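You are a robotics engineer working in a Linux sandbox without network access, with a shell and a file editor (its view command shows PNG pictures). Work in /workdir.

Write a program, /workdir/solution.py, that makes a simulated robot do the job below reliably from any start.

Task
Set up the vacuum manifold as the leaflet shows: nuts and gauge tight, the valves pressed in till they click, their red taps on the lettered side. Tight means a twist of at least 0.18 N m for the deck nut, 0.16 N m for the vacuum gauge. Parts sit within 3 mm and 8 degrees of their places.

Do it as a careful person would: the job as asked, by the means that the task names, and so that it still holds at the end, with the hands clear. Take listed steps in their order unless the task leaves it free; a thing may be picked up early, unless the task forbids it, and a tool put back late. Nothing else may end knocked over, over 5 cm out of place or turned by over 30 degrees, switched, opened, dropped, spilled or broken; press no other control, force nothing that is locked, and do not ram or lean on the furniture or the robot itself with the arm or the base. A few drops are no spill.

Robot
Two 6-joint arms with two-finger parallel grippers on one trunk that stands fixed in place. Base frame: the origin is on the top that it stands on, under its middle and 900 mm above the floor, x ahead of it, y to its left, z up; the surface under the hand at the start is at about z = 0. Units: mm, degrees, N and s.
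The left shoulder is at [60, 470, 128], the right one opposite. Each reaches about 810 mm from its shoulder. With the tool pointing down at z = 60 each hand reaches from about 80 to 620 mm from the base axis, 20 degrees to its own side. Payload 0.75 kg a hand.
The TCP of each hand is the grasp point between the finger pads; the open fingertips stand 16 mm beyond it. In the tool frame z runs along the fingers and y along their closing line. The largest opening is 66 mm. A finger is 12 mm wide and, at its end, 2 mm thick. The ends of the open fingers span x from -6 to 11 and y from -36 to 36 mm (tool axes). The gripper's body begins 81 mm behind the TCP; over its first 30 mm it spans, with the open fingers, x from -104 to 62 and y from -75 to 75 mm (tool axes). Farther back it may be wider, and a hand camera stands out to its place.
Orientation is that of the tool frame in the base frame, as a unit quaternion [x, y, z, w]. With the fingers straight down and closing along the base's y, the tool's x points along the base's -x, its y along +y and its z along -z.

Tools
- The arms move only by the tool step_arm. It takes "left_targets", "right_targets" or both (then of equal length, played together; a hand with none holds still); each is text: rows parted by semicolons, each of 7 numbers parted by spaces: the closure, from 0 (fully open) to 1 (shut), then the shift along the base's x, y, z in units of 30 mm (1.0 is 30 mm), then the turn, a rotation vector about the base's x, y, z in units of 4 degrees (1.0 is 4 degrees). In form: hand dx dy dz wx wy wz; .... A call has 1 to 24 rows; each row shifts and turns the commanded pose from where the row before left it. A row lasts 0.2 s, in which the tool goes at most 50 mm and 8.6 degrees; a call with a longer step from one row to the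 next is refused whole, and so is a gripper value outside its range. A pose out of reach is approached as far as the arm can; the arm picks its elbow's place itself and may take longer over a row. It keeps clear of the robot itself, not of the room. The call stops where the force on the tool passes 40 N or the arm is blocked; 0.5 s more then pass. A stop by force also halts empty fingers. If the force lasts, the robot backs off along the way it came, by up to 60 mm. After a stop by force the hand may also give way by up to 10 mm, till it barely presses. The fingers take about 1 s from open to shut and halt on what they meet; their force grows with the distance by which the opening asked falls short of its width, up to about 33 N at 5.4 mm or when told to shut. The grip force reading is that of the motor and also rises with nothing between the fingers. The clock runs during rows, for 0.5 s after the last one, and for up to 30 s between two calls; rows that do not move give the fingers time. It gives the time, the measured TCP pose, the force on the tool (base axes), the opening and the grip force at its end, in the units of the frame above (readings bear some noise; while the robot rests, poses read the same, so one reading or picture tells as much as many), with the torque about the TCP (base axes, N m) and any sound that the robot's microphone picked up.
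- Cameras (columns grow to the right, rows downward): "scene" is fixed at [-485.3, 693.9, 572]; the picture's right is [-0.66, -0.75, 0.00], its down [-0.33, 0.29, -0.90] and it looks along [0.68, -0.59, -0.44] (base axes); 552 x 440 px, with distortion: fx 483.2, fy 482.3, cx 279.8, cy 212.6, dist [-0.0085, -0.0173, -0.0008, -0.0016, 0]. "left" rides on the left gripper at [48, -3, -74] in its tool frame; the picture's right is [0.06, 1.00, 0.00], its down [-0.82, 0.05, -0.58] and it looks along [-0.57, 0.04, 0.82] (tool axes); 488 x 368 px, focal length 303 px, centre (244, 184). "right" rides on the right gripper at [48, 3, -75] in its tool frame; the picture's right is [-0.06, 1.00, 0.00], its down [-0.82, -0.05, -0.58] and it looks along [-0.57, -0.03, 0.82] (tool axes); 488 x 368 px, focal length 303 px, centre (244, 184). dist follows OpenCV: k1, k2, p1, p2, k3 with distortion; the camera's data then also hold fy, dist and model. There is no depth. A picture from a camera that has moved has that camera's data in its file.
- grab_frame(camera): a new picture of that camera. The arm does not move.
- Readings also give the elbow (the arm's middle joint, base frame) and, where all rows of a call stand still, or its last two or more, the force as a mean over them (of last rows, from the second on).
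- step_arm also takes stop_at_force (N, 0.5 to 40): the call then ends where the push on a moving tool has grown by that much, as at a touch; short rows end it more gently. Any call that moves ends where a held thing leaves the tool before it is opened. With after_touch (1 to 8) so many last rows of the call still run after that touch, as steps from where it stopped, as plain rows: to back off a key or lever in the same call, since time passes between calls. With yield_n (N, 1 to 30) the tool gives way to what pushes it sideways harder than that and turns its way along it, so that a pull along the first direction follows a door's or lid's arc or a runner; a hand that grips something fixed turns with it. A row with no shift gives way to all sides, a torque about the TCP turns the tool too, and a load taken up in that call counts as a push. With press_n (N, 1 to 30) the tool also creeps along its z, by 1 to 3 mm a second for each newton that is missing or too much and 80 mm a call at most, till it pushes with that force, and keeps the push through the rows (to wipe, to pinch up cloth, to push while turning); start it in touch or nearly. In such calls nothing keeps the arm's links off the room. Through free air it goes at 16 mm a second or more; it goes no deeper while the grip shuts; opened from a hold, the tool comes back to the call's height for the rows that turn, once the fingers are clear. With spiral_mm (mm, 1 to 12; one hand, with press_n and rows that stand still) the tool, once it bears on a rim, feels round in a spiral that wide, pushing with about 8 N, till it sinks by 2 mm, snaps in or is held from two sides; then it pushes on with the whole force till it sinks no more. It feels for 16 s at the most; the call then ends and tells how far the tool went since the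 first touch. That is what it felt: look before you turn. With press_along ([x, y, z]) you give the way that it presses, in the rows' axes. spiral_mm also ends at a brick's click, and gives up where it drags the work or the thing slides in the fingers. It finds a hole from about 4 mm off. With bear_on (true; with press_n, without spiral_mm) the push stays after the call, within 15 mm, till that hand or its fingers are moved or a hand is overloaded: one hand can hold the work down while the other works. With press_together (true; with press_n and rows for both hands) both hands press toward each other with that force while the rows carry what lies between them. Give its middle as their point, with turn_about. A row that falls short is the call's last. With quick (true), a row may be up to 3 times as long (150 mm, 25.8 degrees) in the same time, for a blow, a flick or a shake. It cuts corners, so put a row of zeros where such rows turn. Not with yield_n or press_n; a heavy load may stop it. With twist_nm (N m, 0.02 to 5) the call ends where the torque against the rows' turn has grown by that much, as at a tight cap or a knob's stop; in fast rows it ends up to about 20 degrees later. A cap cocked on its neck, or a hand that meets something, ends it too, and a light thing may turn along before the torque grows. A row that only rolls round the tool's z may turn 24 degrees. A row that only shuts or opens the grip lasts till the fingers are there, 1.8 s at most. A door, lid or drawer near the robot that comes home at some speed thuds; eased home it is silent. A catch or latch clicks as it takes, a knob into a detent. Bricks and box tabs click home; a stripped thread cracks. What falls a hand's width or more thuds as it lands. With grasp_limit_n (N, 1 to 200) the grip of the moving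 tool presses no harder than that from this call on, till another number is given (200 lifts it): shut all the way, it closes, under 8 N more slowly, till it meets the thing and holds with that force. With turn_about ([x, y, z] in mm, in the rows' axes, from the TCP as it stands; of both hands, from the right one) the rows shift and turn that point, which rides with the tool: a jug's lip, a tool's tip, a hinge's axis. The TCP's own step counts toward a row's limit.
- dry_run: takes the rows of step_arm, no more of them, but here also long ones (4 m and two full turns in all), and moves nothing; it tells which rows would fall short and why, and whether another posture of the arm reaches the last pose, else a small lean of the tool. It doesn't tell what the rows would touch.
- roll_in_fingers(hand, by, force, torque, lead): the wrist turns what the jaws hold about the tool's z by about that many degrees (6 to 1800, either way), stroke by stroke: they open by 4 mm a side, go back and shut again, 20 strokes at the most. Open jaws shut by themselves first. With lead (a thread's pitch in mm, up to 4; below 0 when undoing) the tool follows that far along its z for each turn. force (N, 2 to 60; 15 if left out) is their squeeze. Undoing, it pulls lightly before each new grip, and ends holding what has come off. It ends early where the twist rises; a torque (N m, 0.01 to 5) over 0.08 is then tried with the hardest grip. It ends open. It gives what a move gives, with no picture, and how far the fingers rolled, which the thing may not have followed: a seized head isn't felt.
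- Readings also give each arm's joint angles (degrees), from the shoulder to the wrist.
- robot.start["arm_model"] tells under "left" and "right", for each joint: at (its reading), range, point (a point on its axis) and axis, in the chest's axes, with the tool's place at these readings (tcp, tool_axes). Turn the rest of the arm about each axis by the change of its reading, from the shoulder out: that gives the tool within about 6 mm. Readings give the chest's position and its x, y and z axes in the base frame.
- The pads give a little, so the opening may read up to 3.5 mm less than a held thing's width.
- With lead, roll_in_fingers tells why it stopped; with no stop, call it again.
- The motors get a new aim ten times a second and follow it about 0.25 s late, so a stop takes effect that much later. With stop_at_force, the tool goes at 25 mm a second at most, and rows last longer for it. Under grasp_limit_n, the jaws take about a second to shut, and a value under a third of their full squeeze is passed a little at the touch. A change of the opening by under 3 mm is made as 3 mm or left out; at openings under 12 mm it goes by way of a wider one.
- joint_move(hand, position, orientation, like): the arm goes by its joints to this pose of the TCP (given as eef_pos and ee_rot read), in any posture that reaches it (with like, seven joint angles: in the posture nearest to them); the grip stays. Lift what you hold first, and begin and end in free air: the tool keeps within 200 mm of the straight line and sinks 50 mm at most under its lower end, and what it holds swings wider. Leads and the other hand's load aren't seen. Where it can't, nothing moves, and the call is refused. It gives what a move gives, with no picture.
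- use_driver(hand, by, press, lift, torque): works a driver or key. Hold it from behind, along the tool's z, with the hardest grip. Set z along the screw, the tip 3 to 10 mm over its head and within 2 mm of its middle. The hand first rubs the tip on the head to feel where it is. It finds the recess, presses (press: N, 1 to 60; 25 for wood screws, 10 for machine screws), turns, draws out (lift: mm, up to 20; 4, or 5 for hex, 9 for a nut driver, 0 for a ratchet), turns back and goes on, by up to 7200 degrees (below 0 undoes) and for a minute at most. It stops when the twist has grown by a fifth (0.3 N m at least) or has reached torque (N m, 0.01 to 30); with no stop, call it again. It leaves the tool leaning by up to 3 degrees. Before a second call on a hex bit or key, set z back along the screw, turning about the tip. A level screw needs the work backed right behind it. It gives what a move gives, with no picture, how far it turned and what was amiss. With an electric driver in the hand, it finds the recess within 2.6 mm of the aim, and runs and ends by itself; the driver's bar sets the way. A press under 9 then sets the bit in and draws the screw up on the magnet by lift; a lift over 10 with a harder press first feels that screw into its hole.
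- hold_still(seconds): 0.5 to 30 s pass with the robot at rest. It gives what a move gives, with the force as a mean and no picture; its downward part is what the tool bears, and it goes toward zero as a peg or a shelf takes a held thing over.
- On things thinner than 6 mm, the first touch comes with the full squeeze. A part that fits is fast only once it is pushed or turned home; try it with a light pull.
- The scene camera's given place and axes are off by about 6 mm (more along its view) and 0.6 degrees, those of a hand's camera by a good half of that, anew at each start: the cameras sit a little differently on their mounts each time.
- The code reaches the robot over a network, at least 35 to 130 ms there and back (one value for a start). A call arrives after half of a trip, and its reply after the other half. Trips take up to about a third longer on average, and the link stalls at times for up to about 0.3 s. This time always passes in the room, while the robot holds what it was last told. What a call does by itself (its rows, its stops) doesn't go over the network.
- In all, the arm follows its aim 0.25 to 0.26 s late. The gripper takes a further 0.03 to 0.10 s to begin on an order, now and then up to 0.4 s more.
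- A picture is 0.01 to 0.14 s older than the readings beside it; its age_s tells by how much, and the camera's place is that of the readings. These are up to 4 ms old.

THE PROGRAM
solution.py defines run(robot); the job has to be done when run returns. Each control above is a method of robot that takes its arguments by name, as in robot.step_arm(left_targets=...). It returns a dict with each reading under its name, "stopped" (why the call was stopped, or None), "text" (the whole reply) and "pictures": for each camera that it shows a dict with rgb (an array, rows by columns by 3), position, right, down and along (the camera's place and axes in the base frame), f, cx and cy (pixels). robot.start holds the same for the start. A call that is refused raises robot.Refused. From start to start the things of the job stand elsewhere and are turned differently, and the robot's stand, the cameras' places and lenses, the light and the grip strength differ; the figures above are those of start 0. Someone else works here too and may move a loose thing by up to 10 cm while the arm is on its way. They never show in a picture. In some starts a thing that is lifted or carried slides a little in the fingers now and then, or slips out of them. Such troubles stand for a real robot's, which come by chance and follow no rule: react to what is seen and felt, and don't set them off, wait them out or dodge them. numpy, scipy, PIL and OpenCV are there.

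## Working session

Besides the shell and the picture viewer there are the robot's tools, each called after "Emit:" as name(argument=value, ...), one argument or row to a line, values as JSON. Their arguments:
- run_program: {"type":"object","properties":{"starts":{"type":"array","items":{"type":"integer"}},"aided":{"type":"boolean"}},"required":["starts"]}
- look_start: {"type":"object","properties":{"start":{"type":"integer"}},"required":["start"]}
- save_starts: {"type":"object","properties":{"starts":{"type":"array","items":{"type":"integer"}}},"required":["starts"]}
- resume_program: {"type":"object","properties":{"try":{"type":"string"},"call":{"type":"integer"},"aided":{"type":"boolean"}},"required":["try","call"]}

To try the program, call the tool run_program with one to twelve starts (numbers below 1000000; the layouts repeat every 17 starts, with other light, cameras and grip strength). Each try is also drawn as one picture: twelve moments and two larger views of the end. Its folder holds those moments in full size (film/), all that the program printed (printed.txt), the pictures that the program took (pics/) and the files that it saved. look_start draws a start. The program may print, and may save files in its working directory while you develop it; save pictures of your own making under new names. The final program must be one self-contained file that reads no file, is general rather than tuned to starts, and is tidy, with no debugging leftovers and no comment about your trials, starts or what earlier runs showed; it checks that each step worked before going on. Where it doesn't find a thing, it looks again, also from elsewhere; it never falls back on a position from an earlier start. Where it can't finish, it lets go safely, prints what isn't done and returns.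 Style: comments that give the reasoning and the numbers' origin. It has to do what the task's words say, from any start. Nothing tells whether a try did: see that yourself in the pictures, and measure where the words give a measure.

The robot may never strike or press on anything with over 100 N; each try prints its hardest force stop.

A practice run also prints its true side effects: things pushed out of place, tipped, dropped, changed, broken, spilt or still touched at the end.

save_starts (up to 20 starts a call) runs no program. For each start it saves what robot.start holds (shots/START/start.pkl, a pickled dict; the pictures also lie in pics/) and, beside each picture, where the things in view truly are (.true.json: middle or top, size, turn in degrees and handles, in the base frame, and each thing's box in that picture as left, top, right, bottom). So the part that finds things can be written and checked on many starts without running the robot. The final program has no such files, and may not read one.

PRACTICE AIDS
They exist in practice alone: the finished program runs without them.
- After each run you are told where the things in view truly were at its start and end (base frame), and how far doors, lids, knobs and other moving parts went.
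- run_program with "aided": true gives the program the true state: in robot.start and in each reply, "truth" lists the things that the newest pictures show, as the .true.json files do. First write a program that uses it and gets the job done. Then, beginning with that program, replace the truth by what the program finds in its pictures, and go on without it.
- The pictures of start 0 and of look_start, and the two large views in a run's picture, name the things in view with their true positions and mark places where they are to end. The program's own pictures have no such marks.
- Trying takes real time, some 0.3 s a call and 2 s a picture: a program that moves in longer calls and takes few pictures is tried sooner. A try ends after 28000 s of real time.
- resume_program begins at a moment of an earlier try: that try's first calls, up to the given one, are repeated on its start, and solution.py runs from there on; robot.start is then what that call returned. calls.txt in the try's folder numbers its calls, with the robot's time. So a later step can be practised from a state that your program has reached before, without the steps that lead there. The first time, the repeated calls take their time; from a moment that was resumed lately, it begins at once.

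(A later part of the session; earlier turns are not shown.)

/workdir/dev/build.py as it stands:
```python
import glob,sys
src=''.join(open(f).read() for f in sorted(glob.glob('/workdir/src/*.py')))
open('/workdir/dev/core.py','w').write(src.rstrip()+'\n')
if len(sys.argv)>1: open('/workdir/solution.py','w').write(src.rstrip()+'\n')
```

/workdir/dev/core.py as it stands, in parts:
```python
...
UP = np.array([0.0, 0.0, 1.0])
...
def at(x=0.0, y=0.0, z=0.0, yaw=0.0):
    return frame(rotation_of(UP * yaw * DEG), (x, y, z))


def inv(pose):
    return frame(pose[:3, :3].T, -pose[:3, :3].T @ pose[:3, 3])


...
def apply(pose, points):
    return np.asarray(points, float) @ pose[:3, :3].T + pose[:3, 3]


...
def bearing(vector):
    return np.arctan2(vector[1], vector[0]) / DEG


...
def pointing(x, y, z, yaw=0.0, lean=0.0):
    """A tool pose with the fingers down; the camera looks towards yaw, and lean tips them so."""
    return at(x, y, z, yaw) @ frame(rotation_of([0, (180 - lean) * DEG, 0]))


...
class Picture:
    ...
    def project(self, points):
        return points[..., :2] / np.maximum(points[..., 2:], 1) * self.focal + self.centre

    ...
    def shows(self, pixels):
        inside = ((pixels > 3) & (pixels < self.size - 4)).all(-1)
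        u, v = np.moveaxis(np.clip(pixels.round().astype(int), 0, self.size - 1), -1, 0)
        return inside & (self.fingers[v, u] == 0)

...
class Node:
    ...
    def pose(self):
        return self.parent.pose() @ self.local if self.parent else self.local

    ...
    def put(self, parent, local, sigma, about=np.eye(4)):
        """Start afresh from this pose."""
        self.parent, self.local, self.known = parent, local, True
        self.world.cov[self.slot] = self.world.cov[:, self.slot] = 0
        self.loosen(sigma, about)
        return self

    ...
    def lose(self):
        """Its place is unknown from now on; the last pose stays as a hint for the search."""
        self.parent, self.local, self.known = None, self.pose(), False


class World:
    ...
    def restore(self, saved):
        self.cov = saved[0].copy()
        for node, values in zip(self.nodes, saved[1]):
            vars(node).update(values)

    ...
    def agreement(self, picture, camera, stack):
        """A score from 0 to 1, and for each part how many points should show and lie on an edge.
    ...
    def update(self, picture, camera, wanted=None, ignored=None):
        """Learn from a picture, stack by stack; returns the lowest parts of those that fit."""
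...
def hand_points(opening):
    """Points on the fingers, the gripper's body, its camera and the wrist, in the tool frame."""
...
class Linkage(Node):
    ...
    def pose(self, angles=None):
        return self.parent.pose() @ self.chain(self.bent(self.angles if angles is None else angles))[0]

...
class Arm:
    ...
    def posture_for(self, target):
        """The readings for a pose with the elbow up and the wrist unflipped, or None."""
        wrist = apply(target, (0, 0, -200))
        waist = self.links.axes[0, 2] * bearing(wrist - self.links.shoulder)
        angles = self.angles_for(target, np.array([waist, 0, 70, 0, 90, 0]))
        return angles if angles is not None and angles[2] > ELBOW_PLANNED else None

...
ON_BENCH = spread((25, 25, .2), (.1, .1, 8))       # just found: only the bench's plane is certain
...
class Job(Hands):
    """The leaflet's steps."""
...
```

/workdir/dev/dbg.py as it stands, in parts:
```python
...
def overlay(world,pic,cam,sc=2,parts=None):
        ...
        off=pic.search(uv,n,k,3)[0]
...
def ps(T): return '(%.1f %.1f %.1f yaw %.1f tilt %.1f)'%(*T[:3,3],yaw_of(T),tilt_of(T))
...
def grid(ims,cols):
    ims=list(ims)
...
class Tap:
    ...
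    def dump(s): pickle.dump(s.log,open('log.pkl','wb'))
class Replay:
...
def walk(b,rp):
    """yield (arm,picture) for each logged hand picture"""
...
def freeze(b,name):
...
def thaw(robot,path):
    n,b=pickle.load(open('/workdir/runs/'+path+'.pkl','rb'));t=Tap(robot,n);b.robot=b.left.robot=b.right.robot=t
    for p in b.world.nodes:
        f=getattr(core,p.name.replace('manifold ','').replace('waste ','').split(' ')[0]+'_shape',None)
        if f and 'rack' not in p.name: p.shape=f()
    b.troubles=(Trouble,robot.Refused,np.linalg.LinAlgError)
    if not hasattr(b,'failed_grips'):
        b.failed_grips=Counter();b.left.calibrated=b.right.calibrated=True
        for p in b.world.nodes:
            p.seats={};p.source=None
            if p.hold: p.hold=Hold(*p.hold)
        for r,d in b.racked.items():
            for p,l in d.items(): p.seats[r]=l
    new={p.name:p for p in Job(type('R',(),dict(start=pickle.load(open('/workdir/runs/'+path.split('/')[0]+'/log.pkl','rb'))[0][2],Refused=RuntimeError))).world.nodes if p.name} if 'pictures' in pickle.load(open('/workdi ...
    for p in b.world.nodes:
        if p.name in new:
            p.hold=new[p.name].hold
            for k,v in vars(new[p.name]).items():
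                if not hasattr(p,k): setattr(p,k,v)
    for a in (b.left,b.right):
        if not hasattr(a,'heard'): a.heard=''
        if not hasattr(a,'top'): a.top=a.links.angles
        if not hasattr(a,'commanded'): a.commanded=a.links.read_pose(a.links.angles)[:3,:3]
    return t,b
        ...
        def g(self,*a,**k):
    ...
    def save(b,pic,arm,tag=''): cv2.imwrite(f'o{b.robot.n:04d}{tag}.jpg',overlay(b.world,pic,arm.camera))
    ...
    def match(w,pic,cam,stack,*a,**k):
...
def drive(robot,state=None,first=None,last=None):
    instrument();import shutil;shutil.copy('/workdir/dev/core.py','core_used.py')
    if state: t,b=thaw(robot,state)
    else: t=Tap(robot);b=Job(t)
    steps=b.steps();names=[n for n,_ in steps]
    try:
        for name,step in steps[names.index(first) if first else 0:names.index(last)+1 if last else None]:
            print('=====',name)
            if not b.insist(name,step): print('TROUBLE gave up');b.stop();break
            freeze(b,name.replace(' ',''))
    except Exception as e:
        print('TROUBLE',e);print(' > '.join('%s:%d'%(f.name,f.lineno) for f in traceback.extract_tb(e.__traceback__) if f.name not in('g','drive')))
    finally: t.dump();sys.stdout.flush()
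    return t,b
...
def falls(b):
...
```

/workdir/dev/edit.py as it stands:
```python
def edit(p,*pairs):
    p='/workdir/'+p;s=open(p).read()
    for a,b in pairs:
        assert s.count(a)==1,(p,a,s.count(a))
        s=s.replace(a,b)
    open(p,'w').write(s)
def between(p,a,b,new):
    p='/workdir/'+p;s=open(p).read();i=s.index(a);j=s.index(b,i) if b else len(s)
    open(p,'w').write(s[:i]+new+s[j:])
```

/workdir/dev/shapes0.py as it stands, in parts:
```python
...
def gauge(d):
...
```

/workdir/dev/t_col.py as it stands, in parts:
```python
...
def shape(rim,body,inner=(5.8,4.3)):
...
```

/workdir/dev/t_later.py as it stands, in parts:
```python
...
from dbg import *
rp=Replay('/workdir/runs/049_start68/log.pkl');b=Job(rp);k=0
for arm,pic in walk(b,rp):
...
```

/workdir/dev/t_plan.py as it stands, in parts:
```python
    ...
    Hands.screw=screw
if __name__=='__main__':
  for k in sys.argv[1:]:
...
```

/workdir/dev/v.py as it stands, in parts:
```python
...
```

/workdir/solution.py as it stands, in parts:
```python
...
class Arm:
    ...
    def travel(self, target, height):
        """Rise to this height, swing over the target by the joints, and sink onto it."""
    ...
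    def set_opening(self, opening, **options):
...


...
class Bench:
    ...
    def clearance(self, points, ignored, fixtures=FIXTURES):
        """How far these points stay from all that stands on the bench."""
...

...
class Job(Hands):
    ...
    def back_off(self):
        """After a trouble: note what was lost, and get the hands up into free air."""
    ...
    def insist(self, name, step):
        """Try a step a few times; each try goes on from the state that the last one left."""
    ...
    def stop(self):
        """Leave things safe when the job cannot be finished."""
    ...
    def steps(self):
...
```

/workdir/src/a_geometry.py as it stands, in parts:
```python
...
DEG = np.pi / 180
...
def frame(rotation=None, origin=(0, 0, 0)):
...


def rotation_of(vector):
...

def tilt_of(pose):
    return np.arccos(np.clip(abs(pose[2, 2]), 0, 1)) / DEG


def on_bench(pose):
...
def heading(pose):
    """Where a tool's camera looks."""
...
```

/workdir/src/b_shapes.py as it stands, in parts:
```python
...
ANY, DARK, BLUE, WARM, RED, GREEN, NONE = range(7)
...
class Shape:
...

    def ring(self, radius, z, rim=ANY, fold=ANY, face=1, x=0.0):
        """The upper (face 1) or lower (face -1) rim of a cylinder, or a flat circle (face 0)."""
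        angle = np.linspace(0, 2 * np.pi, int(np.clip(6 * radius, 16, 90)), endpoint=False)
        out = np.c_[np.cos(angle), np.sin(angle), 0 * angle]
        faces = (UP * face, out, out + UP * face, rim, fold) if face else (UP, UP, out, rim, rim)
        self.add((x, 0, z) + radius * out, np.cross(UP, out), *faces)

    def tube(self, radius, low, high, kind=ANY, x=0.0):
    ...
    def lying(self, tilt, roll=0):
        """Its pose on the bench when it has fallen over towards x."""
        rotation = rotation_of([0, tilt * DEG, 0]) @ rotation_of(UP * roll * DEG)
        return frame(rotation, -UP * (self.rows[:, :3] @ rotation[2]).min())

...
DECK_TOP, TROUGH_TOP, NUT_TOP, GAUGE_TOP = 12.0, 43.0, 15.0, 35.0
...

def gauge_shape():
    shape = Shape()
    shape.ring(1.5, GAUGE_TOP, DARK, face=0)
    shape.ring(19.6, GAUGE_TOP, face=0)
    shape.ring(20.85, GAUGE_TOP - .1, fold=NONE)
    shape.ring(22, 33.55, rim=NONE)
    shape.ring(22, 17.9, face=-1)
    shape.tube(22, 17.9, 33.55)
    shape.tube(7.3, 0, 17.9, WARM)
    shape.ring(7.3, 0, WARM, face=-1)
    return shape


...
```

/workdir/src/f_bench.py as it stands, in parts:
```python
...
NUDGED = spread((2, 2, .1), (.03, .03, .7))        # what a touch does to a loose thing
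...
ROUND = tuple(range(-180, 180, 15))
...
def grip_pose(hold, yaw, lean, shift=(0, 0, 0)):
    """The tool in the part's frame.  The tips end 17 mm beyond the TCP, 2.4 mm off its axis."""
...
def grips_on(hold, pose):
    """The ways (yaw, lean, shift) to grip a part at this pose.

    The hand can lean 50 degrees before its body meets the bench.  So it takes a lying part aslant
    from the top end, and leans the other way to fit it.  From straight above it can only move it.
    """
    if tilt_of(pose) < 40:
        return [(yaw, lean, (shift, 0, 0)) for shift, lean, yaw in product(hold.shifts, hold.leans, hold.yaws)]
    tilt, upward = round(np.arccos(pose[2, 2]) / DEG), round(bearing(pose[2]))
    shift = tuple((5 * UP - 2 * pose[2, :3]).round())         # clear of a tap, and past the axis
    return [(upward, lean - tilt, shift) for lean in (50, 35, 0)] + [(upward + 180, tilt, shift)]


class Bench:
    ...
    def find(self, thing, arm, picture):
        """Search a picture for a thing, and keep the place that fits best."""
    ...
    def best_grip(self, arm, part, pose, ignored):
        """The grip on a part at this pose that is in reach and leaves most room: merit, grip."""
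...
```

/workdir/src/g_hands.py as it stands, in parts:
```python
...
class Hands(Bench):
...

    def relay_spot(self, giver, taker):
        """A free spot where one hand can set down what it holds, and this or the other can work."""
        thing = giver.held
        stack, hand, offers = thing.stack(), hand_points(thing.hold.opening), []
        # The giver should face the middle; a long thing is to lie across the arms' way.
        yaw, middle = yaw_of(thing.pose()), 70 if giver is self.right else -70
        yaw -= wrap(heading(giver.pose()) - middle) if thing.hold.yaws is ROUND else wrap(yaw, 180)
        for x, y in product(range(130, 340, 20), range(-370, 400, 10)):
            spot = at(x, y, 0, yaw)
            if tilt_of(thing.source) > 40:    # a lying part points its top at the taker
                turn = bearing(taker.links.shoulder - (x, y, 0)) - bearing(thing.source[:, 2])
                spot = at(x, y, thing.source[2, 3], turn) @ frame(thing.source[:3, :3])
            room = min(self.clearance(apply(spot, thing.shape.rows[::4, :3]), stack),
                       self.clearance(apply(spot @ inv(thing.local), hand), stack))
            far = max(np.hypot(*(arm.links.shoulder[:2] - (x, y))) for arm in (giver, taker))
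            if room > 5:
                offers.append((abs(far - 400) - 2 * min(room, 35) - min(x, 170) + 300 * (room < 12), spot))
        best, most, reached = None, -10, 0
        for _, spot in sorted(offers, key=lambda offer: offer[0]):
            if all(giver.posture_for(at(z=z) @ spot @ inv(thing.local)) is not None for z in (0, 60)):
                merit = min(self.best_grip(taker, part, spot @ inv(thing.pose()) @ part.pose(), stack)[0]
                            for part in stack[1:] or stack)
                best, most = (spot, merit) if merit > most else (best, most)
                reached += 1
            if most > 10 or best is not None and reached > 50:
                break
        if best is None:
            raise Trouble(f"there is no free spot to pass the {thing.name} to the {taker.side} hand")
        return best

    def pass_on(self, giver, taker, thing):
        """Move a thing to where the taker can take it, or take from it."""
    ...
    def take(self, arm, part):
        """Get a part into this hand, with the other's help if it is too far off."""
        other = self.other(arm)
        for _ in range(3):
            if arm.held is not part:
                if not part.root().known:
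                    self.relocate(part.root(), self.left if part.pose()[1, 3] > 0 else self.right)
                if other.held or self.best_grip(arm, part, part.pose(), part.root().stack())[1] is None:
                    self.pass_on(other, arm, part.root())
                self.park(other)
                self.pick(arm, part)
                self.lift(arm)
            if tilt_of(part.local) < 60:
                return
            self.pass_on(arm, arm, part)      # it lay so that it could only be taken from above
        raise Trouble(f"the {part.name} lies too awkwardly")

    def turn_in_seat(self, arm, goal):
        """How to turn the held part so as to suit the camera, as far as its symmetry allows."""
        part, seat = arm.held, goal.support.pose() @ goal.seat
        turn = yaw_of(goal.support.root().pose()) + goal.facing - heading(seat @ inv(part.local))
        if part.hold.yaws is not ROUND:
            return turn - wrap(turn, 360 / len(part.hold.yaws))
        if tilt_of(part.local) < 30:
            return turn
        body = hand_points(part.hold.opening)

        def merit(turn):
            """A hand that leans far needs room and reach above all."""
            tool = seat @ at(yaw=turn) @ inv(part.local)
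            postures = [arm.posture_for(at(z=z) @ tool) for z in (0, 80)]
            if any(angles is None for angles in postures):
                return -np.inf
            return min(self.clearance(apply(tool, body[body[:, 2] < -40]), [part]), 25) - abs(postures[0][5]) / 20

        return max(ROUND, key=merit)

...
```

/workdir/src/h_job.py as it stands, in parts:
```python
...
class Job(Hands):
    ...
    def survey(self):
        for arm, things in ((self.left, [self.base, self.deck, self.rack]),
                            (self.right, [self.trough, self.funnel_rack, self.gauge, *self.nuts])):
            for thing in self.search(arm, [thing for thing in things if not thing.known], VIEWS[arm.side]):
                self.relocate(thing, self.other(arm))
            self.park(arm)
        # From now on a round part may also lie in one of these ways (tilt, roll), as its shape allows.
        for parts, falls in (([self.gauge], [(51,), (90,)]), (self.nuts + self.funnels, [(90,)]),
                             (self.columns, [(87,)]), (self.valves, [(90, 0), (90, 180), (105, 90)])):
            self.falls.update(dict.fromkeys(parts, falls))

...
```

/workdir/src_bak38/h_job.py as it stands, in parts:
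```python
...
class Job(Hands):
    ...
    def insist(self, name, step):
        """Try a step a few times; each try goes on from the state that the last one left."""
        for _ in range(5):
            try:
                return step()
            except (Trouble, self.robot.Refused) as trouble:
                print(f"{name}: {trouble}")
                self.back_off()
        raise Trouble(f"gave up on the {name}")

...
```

```bash
cd /workdir; grep -h "DROP\|find gauge (\|gauge:.*BACKOFF\|PICKED gauge" runs/047_start*/log.txt runs/041_start53/log.txt | cut -c1-110 | head -30; grep -n -A12 "def pointing" src/a_geometry.py; python - <<'E'
import cv2,numpy as np
ims=[]
for n,(u,v) in (('499',(269,145)),('502',(330,205)),('505',(168,152)),('512',(456,283))):
    im=cv2.imread(f'runs/050_start82/pics/{n}_right.png')[::-1,::-1]
    ims.append(cv2.resize(cv2.getRectSubPix(np.ascontiguousarray(im),(70,70),(u,v)),None,fx=4.5,fy=4.5,interpolation=cv2.INTER_CUBIC))
cv2.imwrite('dev/m.png',np.hstack(ims))
E
```

```text
11 t40 r find gauge (397.4 -264.4 0.0 yaw -0.2 tilt 0.0)
93 t182 r PICKED gauge w 42.2 heading -13 lean 0
DROP at (320, -290)
gauge: the gauge slipped out of the fingers BACKOFF insist:1774 > fasten:1695 > dropping:16 > set_opening:1115
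105 t209 r find gauge (385.8 -358.6 -0.0 yaw -0.0 tilt 0.0)
gauge: cannot find the gauge BACKOFF insist:1774 > fasten:1694 > take:1486 > pick:1354 > in_place:1268 > reloc
159 t420 r find gauge (376.5 -355.5 -0.0 yaw -0.9 tilt 0.0)
185 t511 r find gauge (390.8 -359.8 5.8 yaw 110.6 tilt 47.4)
205 t587 r find gauge (393.6 -361.0 5.9 yaw 124.0 tilt 50.2)
gauge: cannot find the gauge BACKOFF insist:1774 > fasten:1694 > take:1486 > pick:1354 > in_place:1268 > reloc
gauge: cannot find the gauge BACKOFF insist:1774 > fasten:1694 > take:1486 > pick:1354 > in_place:1268 > reloc
304 t960 r find gauge (383.8 -346.7 0.0 yaw 124.6 tilt 0.0)
gauge: cannot find the gauge BACKOFF insist:1774 > fasten:1694 > take:1486 > pick:1357 > in_place:1268 > reloc
376 t1187 r find gauge (384.0 -365.2 5.9 yaw 108.4 tilt 49.7)
382 t1207 r find gauge (376.5 -355.4 -0.0 yaw 108.3 tilt 0.0)
gauge: cannot find the gauge BACKOFF insist:1774 > fasten:1694 > take:1486 > pick:1357 > in_place:1268 > reloc
DROP at (300, 350)
13 t44 r find gauge (336.6 -296.0 -0.0 yaw -1.8 tilt 0.0)
50 t96 r find gauge (391.4 -297.1 -0.0 yaw -0.9 tilt 0.0)
63 t118 r PICKED gauge w 42.2 heading 42 lean 0
DROP at (340, -320)
gauge: the gauge slipped out of the fingers BACKOFF insist:1774 > fasten:1695 > dropping:16 > set_opening:1115
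73 t133 r find gauge (337.7 -323.0 3.3 yaw -1.3 tilt 3.2)
78 t143 r find gauge (338.0 -323.1 0.0 yaw -0.0 tilt 0.0)
91 t165 r PICKED gauge w 42.6 heading 15 lean 0
gauge: the gauge does not sit right BACKOFF insist:1774 > fasten:1702 > confirm:1679
gauge: the gauge does not sit right BACKOFF insist:1774 > fasten:1702 > confirm:1679
gauge: the gauge does not sit right BACKOFF insist:1774 > fasten:1702 > confirm:1679
DROP at (150, -20)
DROP at (260, 330)
99:def pointing(x, y, z, yaw=0.0, lean=0.0):
100-    """A tool pose with the fingers down; the camera looks towards yaw, and lean tips them so."""
101-    return at(x, y, z, yaw) @ frame(rotation_of([0, (180 - lean) * DEG, 0]))
102-
103-
104-def heading(pose):
105-    """Where a tool's camera looks."""
106-    return wrap(yaw_of(pose) + 180)
107-
108-
```

View /workdir/dev/m.png

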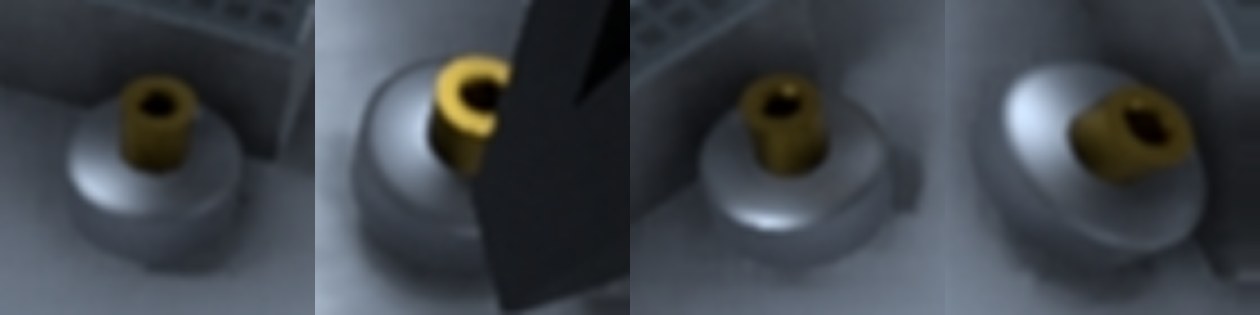

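```bash
cd /workdir; sed -n '/^185 .*find gauge/,/^215 /p' runs/047_start59/log.txt | cut -c1-120 | head -24; grep -B2 "gauge does not sit" runs/047_start60/log.txt | cut -c1-170 | head -3; ls runs/047_start59 | grep -E "^o0(10[4-9]|18[5-9]|19[0-3]|20[5-9])" | tr '\n' ' '
```

```text
185 t511 r find gauge (390.8 -359.8 5.8 yaw 110.6 tilt 47.4)
   no match gauge 0.11
188 t518 r look 
188 t518 r find gauge NO
191 t528 r look frack:0.93/53
191 t528 r find gauge NO
193 t538 r look frack:0.86/313 trough:0.71/225 base:0.67/151
193 t538 r find gauge NO
196 t550 r look 
196 t550 r find gauge NO
199 t562 r look base:0.89/759 trough:0.88/486 frack:0.86/135
199 t562 r find gauge NO
201 t570 r look base:0.84/645 frack:0.77/488 trough:0.87/399
201 t570 r find gauge NO
203 t577 r look base:0.84/505 frack:0.84/439 trough:0.84/339 n1:0.84/77 n2:0.92/64
203 t577 r find gauge NO
205 t587 r look frack:0.80/264 trough:0.61/110
205 t587 r find gauge (393.6 -361.0 5.9 yaw 124.0 tilt 50.2)
   no match gauge 0.12
208 t598 r look 
208 t598 r find gauge NO
211 t609 r look frack:0.82/46
211 t609 r find gauge NO
213 t619 r look frack:0.89/316 trough:0.66/217 base:0.66/162
200 t323 r look base:0.88/504 trough:0.73/134
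200 t323 r SEAT gauge:203/230 0.89 [-0.3   0.22  2.39  0.19 -0.52  0.02] base (214.6 125.8 -0.3 yaw -67.4 tilt 0.2)
gauge: the gauge does not sit right BACKOFF insist:1774 > fasten:1702 > confirm:1679
o0105.jpg o0105f.jpg o0108.jpg o0185.jpg o0185f.jpg o0188.jpg o0191.jpg o0193.jpg o0205.jpg o0205f.jpg o0208.jpg 
```

```bash
cd /workdir; python dev/v.py 3 .5 047_start59 105f 108 185f 188 205f 208
```

```text
(no output)
```

View /workdir/dev/m.png

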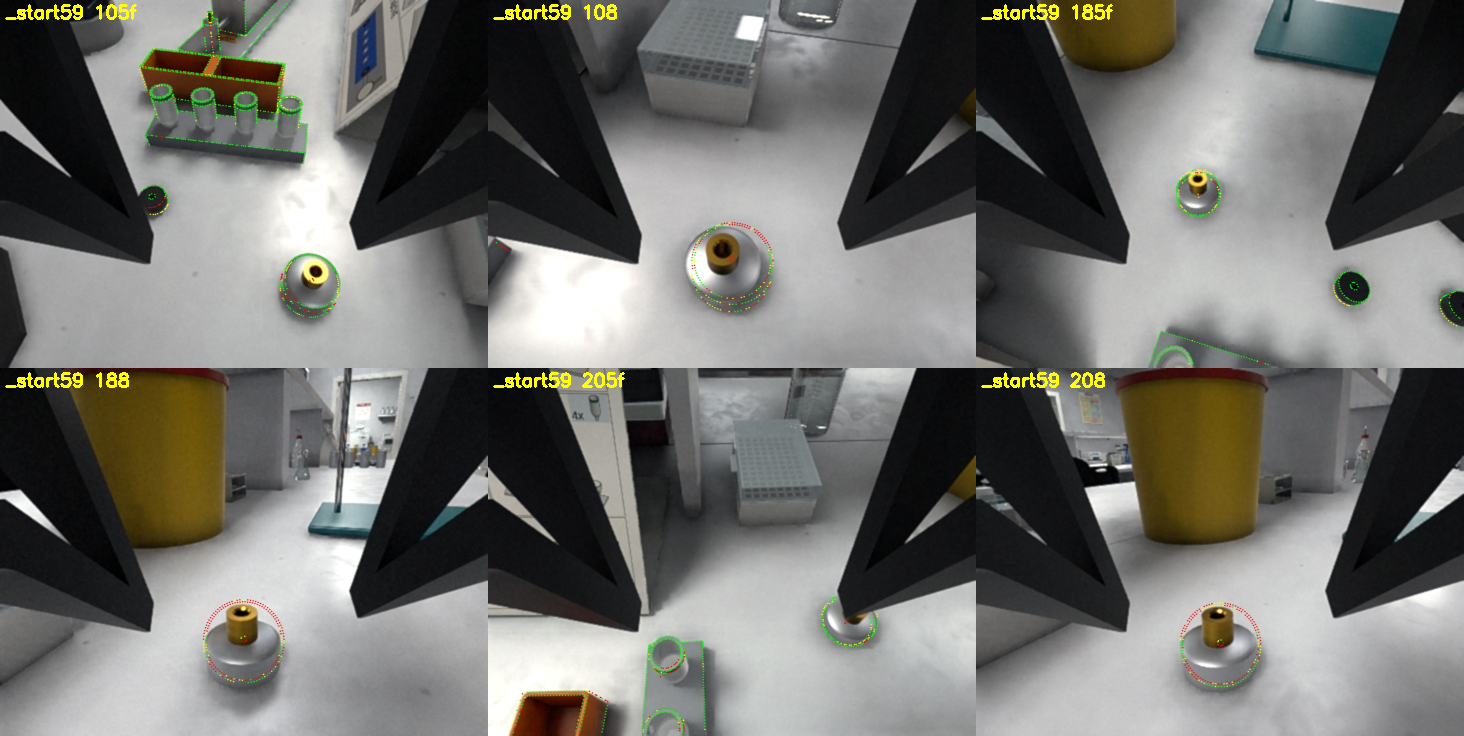

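```bash
cd /workdir; export OMP_NUM_THREADS=1 OPENBLAS_NUM_THREADS=1; python - <<'E'
import sys;sys.path.insert(0,'dev')
from edit import *
edit('src/b_shapes.py',('''    def ring(self, radius, z, rim=ANY, fold=ANY, face=1, x=0.0):
        """The upper (face 1) or lower (face -1) rim of a cylinder, or a flat circle (face 0)."""''','''    def ring(self, radius, z, rim=ANY, fold=ANY, face=1, x=0.0, side=UP):
        """The upper (face 1) or lower (face -1) rim of a cylinder, or a circle on a flat side (face 0)."""'''),
('else (UP, UP, out, rim, rim)','else (side, side, out, rim, rim)'),
('def gauge_shape():','def gauge_shape(neck=14,bore=3.1,back=17.9):'),
('''    shape.ring(22, 17.9, face=-1)
    shape.tube(22, 17.9, 33.55)
    shape.tube(7.3, 0, 17.9, WARM)
    shape.ring(7.3, 0, WARM, face=-1)
''','''    shape.ring(22, back, face=-1)
    shape.tube(22, back, 33.55)
    shape.tube(7.3, 0, neck, WARM)
    shape.ring(7.3, 0, WARM, face=-1)
    shape.ring(7.3, neck, WARM, face=0, side=-UP)
    shape.ring(bore, 0, DARK, face=0, side=-UP)
'''))
E
python dev/build.py; cat > dev/t_back.py <<'E'
import sys; sys.path.insert(0,'/workdir/dev')
from dbg import *
class R: Refused=RuntimeError;start=None
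def load():
    t,b=thaw(R,'047_start59/deck');rp=Replay('/workdir/runs/047_start59/log.pkl');rp.n=t.n;rp.log=rp.log[:222];b.robot=b.left.robot=b.right.robot=rp
    b.gauge.lose();return b,rp
if __name__=='__main__':
  b,rp=load();w=b.world;g=b.gauge;ims=[];T=[]
  for arm,pic in walk(b,rp):
    w.update(pic,arm.camera)
    if rp.n in(105,108,185,188,205,208):
        s=w.save();row=[]
        for kw in [dict(neck=k) for k in(11,12,13,14,15)]+[dict(neck=13,bore=k) for k in(2.7,3.1,3.5)]+[{}]:
            w.restore(s);g.shape=gauge_shape(**kw);rest=g.shape.lying(180);g.put(None,at(378,-357)@rest,ON_BENCH,inv(rest));w.match(pic,arm.camera,[g],.3);row.append(w.agreement(pic,arm.camera,[g])[0])
        print(rp.n,np.array(row),ps(g.pose()))
        u=pic.project(apply(inv(arm.camera.pose())@g.pose(),(0,0,17)));im=overlay(w,pic,arm.camera,4,[g]);c=(pic.size-u)*4
        ims.append(cv2.getRectSubPix(im,(400,400),tuple(map(float,c))));w.restore(s)
  cv2.imwrite('/workdir/dev/m.png',grid(ims,3))
E
python dev/t_back.py
```

```text
105 [0.53 0.38 0.39 0.38 0.38 0.39 0.39 0.48 0.38] (387.8 -351.7 35.0 yaw -177.8 tilt 0.0)
108 [0.51 0.51 0.53 0.52 0.52 0.44 0.53 0.5  0.52] (389.5 -352.1 35.0 yaw -179.5 tilt 0.1)
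185 [0.54 0.54 0.55 0.55 0.58 0.56 0.55 0.58 0.55] (387.2 -350.3 35.0 yaw -178.2 tilt 0.0)
188 [0.65 0.67 0.65 0.65 0.65 0.65 0.65 0.67 0.65] (388.4 -351.9 35.0 yaw -178.1 tilt 0.0)
205 [0.46 0.5  0.8  0.79 0.81 0.8  0.8  0.81 0.79] (387.1 -350.9 35.0 yaw -179.3 tilt 0.0)
208 [0.67 0.67 0.69 0.68 0.67 0.69 0.69 0.67 0.68] (387.4 -352.5 35.0 yaw -176.6 tilt 0.0)
```

View /workdir/dev/m.png

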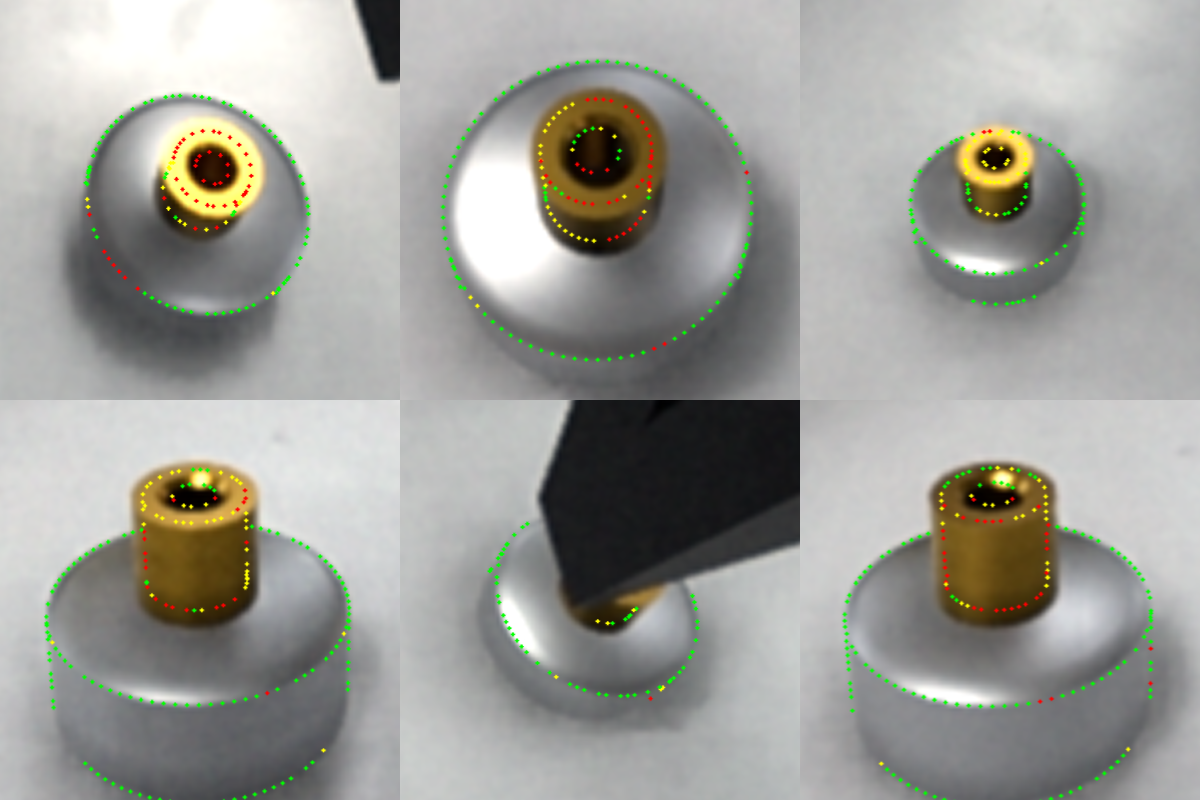

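```bash
cd /workdir; export OMP_NUM_THREADS=1 OPENBLAS_NUM_THREADS=1; sed -i 's/def gauge_shape(neck=14,bore=3.1,back=17.9)/def gauge_shape(neck=15.5,bore=4.3,back=17.9,r=8.9)/; s/tube(7.3, 0, neck/tube(r, 0, neck/; s/ring(7.3, 0, WARM, face=-1)/ring(r, 0, WARM, face=-1)/; s/ring(7.3, neck/ring(r, neck/' src/b_shapes.py; python dev/build.py; python - <<'E'
s=open('dev/t_back.py').read()
s=s.replace("[dict(neck=k) for k in(11,12,13,14,15)]+[dict(neck=13,bore=k) for k in(2.7,3.1,3.5)]","[dict(r=k) for k in(8,8.3,8.6,8.9,9.2)]+[dict(neck=k) for k in(13.5,14.5,16.5)]+[dict(bore=k) for k in(3.6,4,4.7)]").replace("at(378,-357)","at(388,-352)").replace("(400,400)","(330,330)").replace("grid(ims,3)","cv2.resize(grid(ims,6),None,fx=.75,fy=.75,interpolation=cv2.INTER_AREA)")
open('dev/t_back.py','w').write(s)
E
python dev/t_back.py
```

```text
105 [0.57 0.67 0.84 0.86 0.85 0.86 0.86 0.84 0.82 0.82 0.9  0.86] (388.3 -351.3 35.0 yaw 180.0 tilt 0.0)
108 [0.71 0.73 0.84 0.83 0.77 0.84 0.83 0.83 0.82 0.83 0.85 0.83] (389.4 -352.8 35.0 yaw 180.0 tilt 0.0)
185 [0.77 0.89 0.89 0.9  0.89 0.92 0.9  0.89 0.86 0.9  0.9  0.9 ] (387.5 -350.3 35.0 yaw 179.9 tilt 0.0)
188 [0.86 0.9  0.88 0.88 0.84 0.86 0.87 0.85 0.86 0.88 0.88 0.88] (388.6 -352.1 35.0 yaw 177.9 tilt 0.0)
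205 [0.84 0.81 0.77 0.71 0.77 0.76 0.72 0.72 0.71 0.71 0.71 0.71] (387.4 -351.0 35.0 yaw 180.0 tilt 0.0)
208 [0.84 0.86 0.87 0.78 0.75 0.79 0.8  0.77 0.78 0.77 0.8  0.78] (388.8 -352.6 35.0 yaw 180.0 tilt 0.0)
```

View /workdir/dev/m.png

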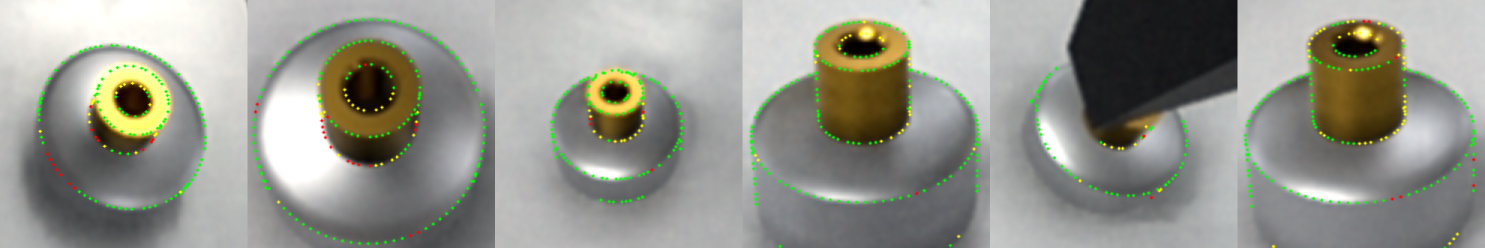

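```bash
cd /workdir; export OMP_NUM_THREADS=1 OPENBLAS_NUM_THREADS=1; python - <<'E'
import sys;sys.path.insert(0,'dev')
from edit import *
edit('src/b_shapes.py',('def gauge_shape(neck=15.5,bore=4.3,back=17.9,r=8.9):','def gauge_shape():'),
('''    shape.ring(22, back, face=-1)
    shape.tube(22, back, 33.55)
    shape.tube(r, 0, neck, WARM)
    shape.ring(r, 0, WARM, face=-1)
    shape.ring(r, neck, WARM, face=0, side=-UP)
    shape.ring(bore, 0, DARK, face=0, side=-UP)
''','''    shape.ring(22, 17.9, face=-1)
    shape.tube(22, 17.9, 33.55)
    shape.tube(8.6, 0, 14.5, WARM)
    shape.ring(8.6, 0, WARM, face=-1)
    shape.ring(8.6, 14.5, WARM, face=0, side=-UP)
    shape.ring(4.5, 0, DARK, face=0, side=-UP)
'''))
E
python dev/build.py; cat > dev/t_reach.py <<'E'
import sys; sys.path.insert(0,'/workdir/dev')
from dbg import *
b=Job(Replay('/workdir/runs/049_start68/log.pkl'));a=b.right;print(a.links.limits.T)
for p in((250,-300),(330,-300),(200,-150),(477,-314),(260,-40)):
    out=bearing(np.array([*p,0])-a.links.shoulder);row=[]
    for d in range(-180,180,30):
        ok=[l for l in range(-50,51,10) if all(a.posture_for(pointing(*p,z,out+d,l)@at(z=-17-k)) is not None for z,k in((10,0),(110,0),(10,80)))]
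        row.append('%d:%s'%(d,(min(ok),max(ok)) if ok else '-'))
    print(p,' '.join(row).replace(', ',','))
E
python dev/t_reach.py
```

```text
[[-175. -104.    2. -175. -105. -175.]
 [ 175.   70.  178.  175.  126.  175.]]
(250, -300) -180:- -150:(-50,50) -120:(-50,50) -90:(-50,50) -60:(-50,50) -30:(-50,50) 0:(-50,40) 30:(-50,50) 60:(-50,50) 90:(-50,50) 120:(-50,50) 150:(-50,50)
(330, -300) -180:- -150:(-50,50) -120:(-50,50) -90:(-50,50) -60:(-50,50) -30:(-50,50) 0:(-50,50) 30:(-50,50) 60:(-50,50) 90:(-50,50) 120:(-50,50) 150:(-50,50)
(200, -150) -180:- -150:(-50,50) -120:(-50,50) -90:(-50,50) -60:(-50,50) -30:(-50,50) 0:(-40,50) 30:(-50,50) 60:(-50,50) 90:(-50,50) 120:(-50,50) 150:(-50,50)
(477, -314) -180:- -150:(-50,20) -120:(-50,40) -90:(-50,50) -60:(-40,50) -30:(-20,50) 0:(-20,50) 30:(-20,50) 60:(-40,50) 90:(-50,50) 120:(-50,40) 150:(-50,20)
(260, -40) -180:- -150:(-50,10) -120:(-50,30) -90:(-50,50) -60:(-30,50) -30:(-10,50) 0:(-10,50) 30:(-10,50) 60:(-30,50) 90:(-50,50) 120:(-50,30) 150:(-50,10)
```

```bash
cd /workdir; export OMP_NUM_THREADS=1 OPENBLAS_NUM_THREADS=1; grep -n -A3 "^def tilt_of\|^def bearing\|^def on_bench\|^def yaw_of" src/a_geometry.py; grep -n "tilt_of" src/*.py | cut -c1-140; python - <<'E'
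import sys,re;sys.path.insert(0,'dev')
from edit import *
s=open('src/a_geometry.py').read()
s,n=re.subn(r'def tilt_of\(pose\):\n(?:    .*\n)+','def tilt_of(pose):\n    """How far a frame\'s z leans from that of the frame it is given in."""\n    return np.arccos(np.clip(pose[2, 2], -1, 1)) / DEG\n',s);assert n==1
open('src/a_geometry.py','w').write(s)
edit('src/b_shapes.py',('''        rotation = rotation_of([0, tilt * DEG, 0]) @ rotation_of(UP * roll * DEG)
''','''        rotation = rotation_of([0, tilt * DEG, 0]) @ rotation_of(UP * roll * DEG)
'''))
edit('src/f_bench.py',('''    if tilt_of(pose) < 40:
        return [(yaw, lean, (shift, 0, 0)) for shift, lean, yaw in product(hold.shifts, hold.leans, hold.yaws)]
    tilt, upward = round(np.arccos(pose[2, 2]) / DEG), round(bearing(pose[2]))
''','''    tilt, upward = round(tilt_of(pose)), round(bearing(pose[2]))
    if tilt < 40:
        return [(yaw, lean, (shift, 0, 0)) for shift, lean, yaw in product(hold.shifts, hold.leans, hold.yaws)]
    if tilt > 140:                            # the gauge on its face: tips 7 mm over the bench, past the axis
        return [(yaw, lean - 180, tuple(apply(at(yaw=yaw), (-5, 0, GAUGE_TOP - 7 - hold.z)).round()))
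                for lean, yaw in product((50, 35, 0), ROUND)]
'''))
edit('src/g_hands.py',('''    def relay_spot(self, giver, taker):''','''    def rest_for(self, part):
        """How to set down a part that had fallen over, with its top towards x.

        The gauge can stand, so the hand leans back to right it, by the 40 degrees that the bench
        allows.  Let go, it settles from its face onto its rim, and the next time onto its stem.
        """
        if part is not self.gauge:
            return part.shape.lying(tilt_of(part.source), 180 - bearing(part.source[2]))
        held = pointing(0, 0, 0) @ part.local
        return part.shape.lying(max(tilt_of(held) - 40, 0), 180 - bearing(held[2]))

    def relay_spot(self, giver, taker):'''),
('''            if tilt_of(thing.source) > 40:    # a lying part points its top at the taker
                turn = bearing(taker.links.shoulder - (x, y, 0)) - bearing(thing.source[:, 2])
                spot = at(x, y, thing.source[2, 3], turn) @ frame(thing.source[:3, :3])
''','''            if tilt_of(thing.source) > 40:    # a lying part points its top at the taker
                spot = at(x, y, 0, bearing(taker.links.shoulder - (x, y, 0))) @ self.rest_for(thing)
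'''),
('''        for _ in range(3):
            if arm.held is not part:''','''        for _ in range(5):
            if arm.held is not part:'''),
('''            if tilt_of(part.local) < 60:
                return
            self.pass_on(arm, arm, part)      # it lay so that it could only be taken from above
''','''            if 180 - tilt_of(part.local) < (28 if part is self.gauge else 60):
                return
            self.pass_on(arm, arm, part)      # it had fallen, and sits too aslant in the fingers
'''),
('if tilt_of(part.local) < 30:','if 180 - tilt_of(part.local) < 30:'))
edit('src/h_job.py',('[(51,), (90,)]','[(53,), (90,), (180,)]'))
edit('dev/dbg.py',('[(51,), (90,)]','[(53,), (90,), (180,)]'))
E
python dev/build.py; cat > dev/t_down.py <<'E'
from t_back import *
b,rp=load();w=b.world;g=b.gauge;falls(b);g.shape=gauge_shape()
for arm,pic in walk(b,rp):
    w.update(pic,arm.camera);s=w.save()
    if rp.n>100:
        u=pic.project(apply(inv(arm.camera.pose()),(388,-352,20)));t0=time.process_time();r=b.find(g,arm,pic)
        if r or pic.shows(u): print(rp.n,arm.side,pic.shows(u),r and (ps(g.pose()),'%.2f'%w.agreement(pic,arm.camera,[g])[0]),'%.0fs'%(time.process_time()-t0))
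    w.restore(s)
a=b.right
for p in((388,-352),(477,-314),(250,-300),(150,-200),(450,-180)):
    g.put(None,at(*p)@g.shape.lying(180),NUDGED)
    for k in range(3):
        m,c=b.best_grip(a,g,g.pose(),[g]);tool=g.pose()@grip_pose(g.hold,*c);g.source=g.pose();g.put(a.tool,inv(tool)@g.source,NUDGED);a.held=g
        print(p,'grip %.0f'%m,'head %.0f lean %.0f'%(heading(tool),180-tilt_of(tool)),'low %.0f'%apply(tool,hand_points(66))[:,2].min(),end=' ')
        if 180-tilt_of(g.local)<28: print('ok');break
        spot=b.relay_spot(a,a);t=spot@inv(g.local);print('->',ps(spot),'head %.0f lean %.0f low %.0f'%(heading(t),180-tilt_of(t),apply(t,hand_points(55))[:,2].min()));g.put(None,spot,NUDGED)
E
cd dev; python t_down.py
```

```text
73:def bearing(vector):
74-    return np.arctan2(vector[1], vector[0]) / DEG
75-
76-
77:def yaw_of(pose):
78-    return bearing(pose[:, 0])
79-
80-
81:def tilt_of(pose):
82-    return np.arccos(np.clip(abs(pose[2, 2]), 0, 1)) / DEG
83-
84-
85:def on_bench(pose):
86-    """The upright pose on the bench right under this one."""
87-    return at(*pose[:2, 3], 0, yaw_of(pose))
88-
src/a_geometry.py:81:def tilt_of(pose):
src/f_bench.py:37:    if tilt_of(pose) < 40:
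src/g_hands.py:115:        if tilt_of(spot) < 1:
src/g_hands.py:135:            if tilt_of(thing.source) > 40:    # a lying part points its top at the taker
src/g_hands.py:175:            if tilt_of(part.local) < 60:
src/g_hands.py:186:        if tilt_of(part.local) < 30:
103 right True ('(386.8 -351.5 35.0 yaw 132.8 tilt 179.3)', '0.79') 5s
105 right True ('(388.3 -351.2 35.0 yaw -110.0 tilt 179.3)', '0.85') 7s
108 right True ('(389.8 -352.9 34.9 yaw -79.5 tilt 178.9)', '0.89') 7s
111 right True ('(388.2 -351.8 34.9 yaw -36.8 tilt 178.9)', '0.72') 4s
113 right True ('(388.1 -351.5 35.1 yaw -10.0 tilt 179.7)', '0.86') 4s
116 right True ('(387.7 -352.6 35.0 yaw -110.0 tilt 179.9)', '0.90') 4s
123 right True ('(387.1 -351.3 34.9 yaw -81.1 tilt 178.8)', '0.77') 5s
131 right True ('(387.6 -350.4 35.0 yaw -110.0 tilt 179.9)', '0.92') 4s
137 left True False 4s
149 left True False 2s
156 right True ('(387.6 -351.3 34.8 yaw 15.3 tilt 178.8)', '0.87') 6s
159 right True ('(386.3 -350.7 34.9 yaw -36.9 tilt 178.8)', '0.72') 4s
162 right True ('(387.7 -350.8 34.9 yaw 155.2 tilt 178.9)', '0.80') 7s
165 right True ('(386.3 -350.4 34.9 yaw 62.2 tilt 179.4)', '0.80') 4s
167 right True ('(386.7 -350.4 35.0 yaw 109.9 tilt 179.7)', '0.86') 4s
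170 right True ('(386.5 -350.4 34.9 yaw 7.4 tilt 179.3)', '0.85') 4s
177 right True ('(386.9 -351.0 34.9 yaw 160.3 tilt 178.9)', '0.74') 5s
185 right True ('(387.3 -350.3 35.0 yaw -110.0 tilt 179.8)', '0.91') 5s
188 right True ('(388.5 -352.0 34.9 yaw -128.9 tilt 179.9)', '0.89') 5s
191 right True ('(387.3 -350.9 34.9 yaw 81.2 tilt 179.4)', '0.76') 4s
193 right True ('(387.6 -351.0 34.9 yaw 20.1 tilt 179.5)', '0.89') 4s
196 right True ('(387.5 -351.2 34.9 yaw -110.0 tilt 179.9)', '0.90') 4s
203 right True ('(387.3 -351.4 34.9 yaw -40.4 tilt 178.9)', '0.75') 5s
208 right True ('(388.9 -352.1 34.9 yaw -40.0 tilt 179.5)', '0.86') 5s
211 right True ('(387.0 -351.5 34.9 yaw 30.1 tilt 179.7)', '0.78') 4s
213 right True ('(387.4 -351.2 35.0 yaw 150.0 tilt 179.7)', '0.89') 4s
216 right True ('(386.9 -351.3 34.9 yaw -110.1 tilt 179.7)', '0.81') 4s
(388, -352) grip -9 head 90 lean 50 low 3 -> (230.0 -350.0 22.0 yaw 125.2 tilt 90.0) head 35 lean 40 low 14
(388, -352) grip 2 head 35 lean 0 low 19 -> (310.0 -280.0 6.6 yaw 127.2 tilt 50.0) head 37 lean 40 low 14
(388, -352) grip 14 head 37 lean 35 low 13 ok
(477, -314) grip -41 head 0 lean 50 low 3 -> (230.0 -350.0 22.0 yaw -28.2 tilt 90.0) head 35 lean 40 low 14
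(477, -314) grip 1 head 35 lean 0 low 19 -> (310.0 -280.0 6.6 yaw 37.2 tilt 50.0) head 37 lean 40 low 14
(477, -314) grip 13 head 37 lean 35 low 13 ok
(250, -300) grip -12 head 165 lean 50 low 3 -> (230.0 -350.0 22.0 yaw 125.2 tilt 90.0) head 35 lean 40 low 14
(250, -300) grip 1 head 35 lean 0 low 19 -> (310.0 -280.0 6.6 yaw -165.4 tilt 50.0) head 37 lean 40 low 14
(250, -300) grip 14 head 37 lean 35 low 14 ok
(150, -200) grip -11 head 30 lean 50 low 3 -> (230.0 -350.0 22.0 yaw 125.2 tilt 90.0) head 35 lean 40 low 14
(150, -200) grip 1 head 35 lean 0 low 19 -> (310.0 -280.0 6.6 yaw 79.2 tilt 50.0) head 37 lean 40 low 14
(150, -200) grip 13 head 37 lean 35 low 14 ok
(450, -180) grip -31 head 45 lean 50 low 3 -> (230.0 -350.0 22.0 yaw 125.2 tilt 90.0) head 35 lean 40 low 13
(450, -180) grip 1 head 35 lean 0 low 20 -> (310.0 -280.0 6.6 yaw 94.5 tilt 50.0) head 37 lean 40 low 15
(450, -180) grip 14 head 37 lean 35 low 14 ok
```

```bash
cd /workdir; export OMP_NUM_THREADS=1 OPENBLAS_NUM_THREADS=1; python - <<'E'
import sys,re;sys.path.insert(0,'dev')
from edit import *
edit('src/g_hands.py',('''        for x, y in product(range(130, 340, 20), range(-370, 400, 10)):
            spot = at(x, y, 0, yaw)
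            if tilt_of(thing.source) > 40:    # a lying part points its top at the taker
                spot = at(x, y, 0, bearing(taker.links.shoulder - (x, y, 0))) @ self.rest_for(thing)
''','''        # A fallen part points its top past the taker's shoulder, so that the hand has room to lean.
        fallen = tilt_of(thing.source) > 40
        rests = [at(yaw=turn) @ self.rest_for(thing) for turn in (-70, 70)] if fallen else [at(yaw=yaw)]
        for x, y, rest in product(range(130, 340, 20), range(-370, 400, 10), rests):
            spot = at(x, y, 0, fallen * bearing(taker.links.shoulder - (x, y, 0))) @ rest
'''))
E
python dev/build.py; cd dev; sed -i 's/if rp.n>100:/if 0:/' t_down.py; python t_down.py | cut -c1-120; cd ..; cat > dev/gdrop.py <<'E'
import sys; sys.path.insert(0,'/workdir/dev')
from dbg import *
def run(robot):
    sys.stdout=open('log.txt','w',buffering=1)
    rng=np.random.default_rng(int(robot.start['pictures']['scene']['rgb'].sum()))
    t,b=drive(robot,last='survey');arm=b.right
    try:
        b.take(arm,b.gauge);p=b.gauge.source[:3,3];lean=rng.choice([15,40,55,65,65]);out=bearing(p-arm.links.shoulder)
        best=max((min(b.clearance(np.array([[x,y,5.]]),[]),80)-.15*np.hypot(x-p[0],y-p[1]),x,y) for x in range(200,420,10) for y in range(-380,-200,10))
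        arm.travel(pointing(best[1],best[2],85,out+60,lean),150);print('DROP',best[1:],lean)
        with suppress(Trouble): arm.set_opening(66);arm.set_opening(0)
        b.back_off();freeze(b,'dropped')
        if not b.insist('gauge',dict(b.steps())['gauge']): print('TROUBLE gave up');b.stop()
        else: print('DONE')
    except Exception as e:
        print('TROUBLE',repr(e));print(' > '.join('%s:%d'%(f.name,f.lineno) for f in traceback.extract_tb(e.__traceback__) if f.name not in('g','drive')))
    t.dump()
E
cp dev/gdrop.py solution.py
```

```text
(388, -352) grip -9 head 90 lean 50 low 3 -> (330.0 -370.0 22.0 yaw -179.7 tilt 90.0) head 90 lean 40 low 14
(388, -352) grip 9 head 90 lean 50 low 16 -> (310.0 -330.0 0.0 yaw 49.2 tilt 0.0) head -41 lean 40 low 16
(388, -352) grip 20 head 34 lean 0 low 13 ok
(477, -314) grip -41 head 0 lean 50 low 3 -> (330.0 -370.0 22.0 yaw 26.9 tilt 90.0) head 90 lean 40 low 14
(477, -314) grip 8 head 90 lean 50 low 16 -> (310.0 -330.0 0.0 yaw -40.8 tilt 0.0) head -41 lean 40 low 16
(477, -314) grip 20 head 34 lean 0 low 13 ok
(250, -300) grip -12 head 165 lean 50 low 3 -> (330.0 -370.0 22.0 yaw -179.7 tilt 90.0) head 90 lean 40 low 14
(250, -300) grip 8 head 90 lean 50 low 16 -> (310.0 -330.0 0.0 yaw 124.2 tilt 0.0) head -41 lean 40 low 16
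(250, -300) grip 20 head 34 lean 0 low 13 ok
(150, -200) grip -11 head 30 lean 50 low 3 -> (330.0 -370.0 22.0 yaw -179.7 tilt 90.0) head 90 lean 40 low 14
(150, -200) grip 8 head 90 lean 50 low 16 -> (310.0 -330.0 0.0 yaw -10.8 tilt 0.0) head -41 lean 40 low 16
(150, -200) grip 20 head 34 lean 0 low 13 ok
(450, -180) grip -31 head 45 lean 50 low 3 -> (330.0 -370.0 22.0 yaw -179.7 tilt 90.0) head 90 lean 40 low 13
(450, -180) grip 9 head 90 lean 50 low 17 -> (310.0 -330.0 0.0 yaw 4.2 tilt 0.0) head -41 lean 40 low 16
(450, -180) grip 20 head 34 lean 0 low 13 ok
```

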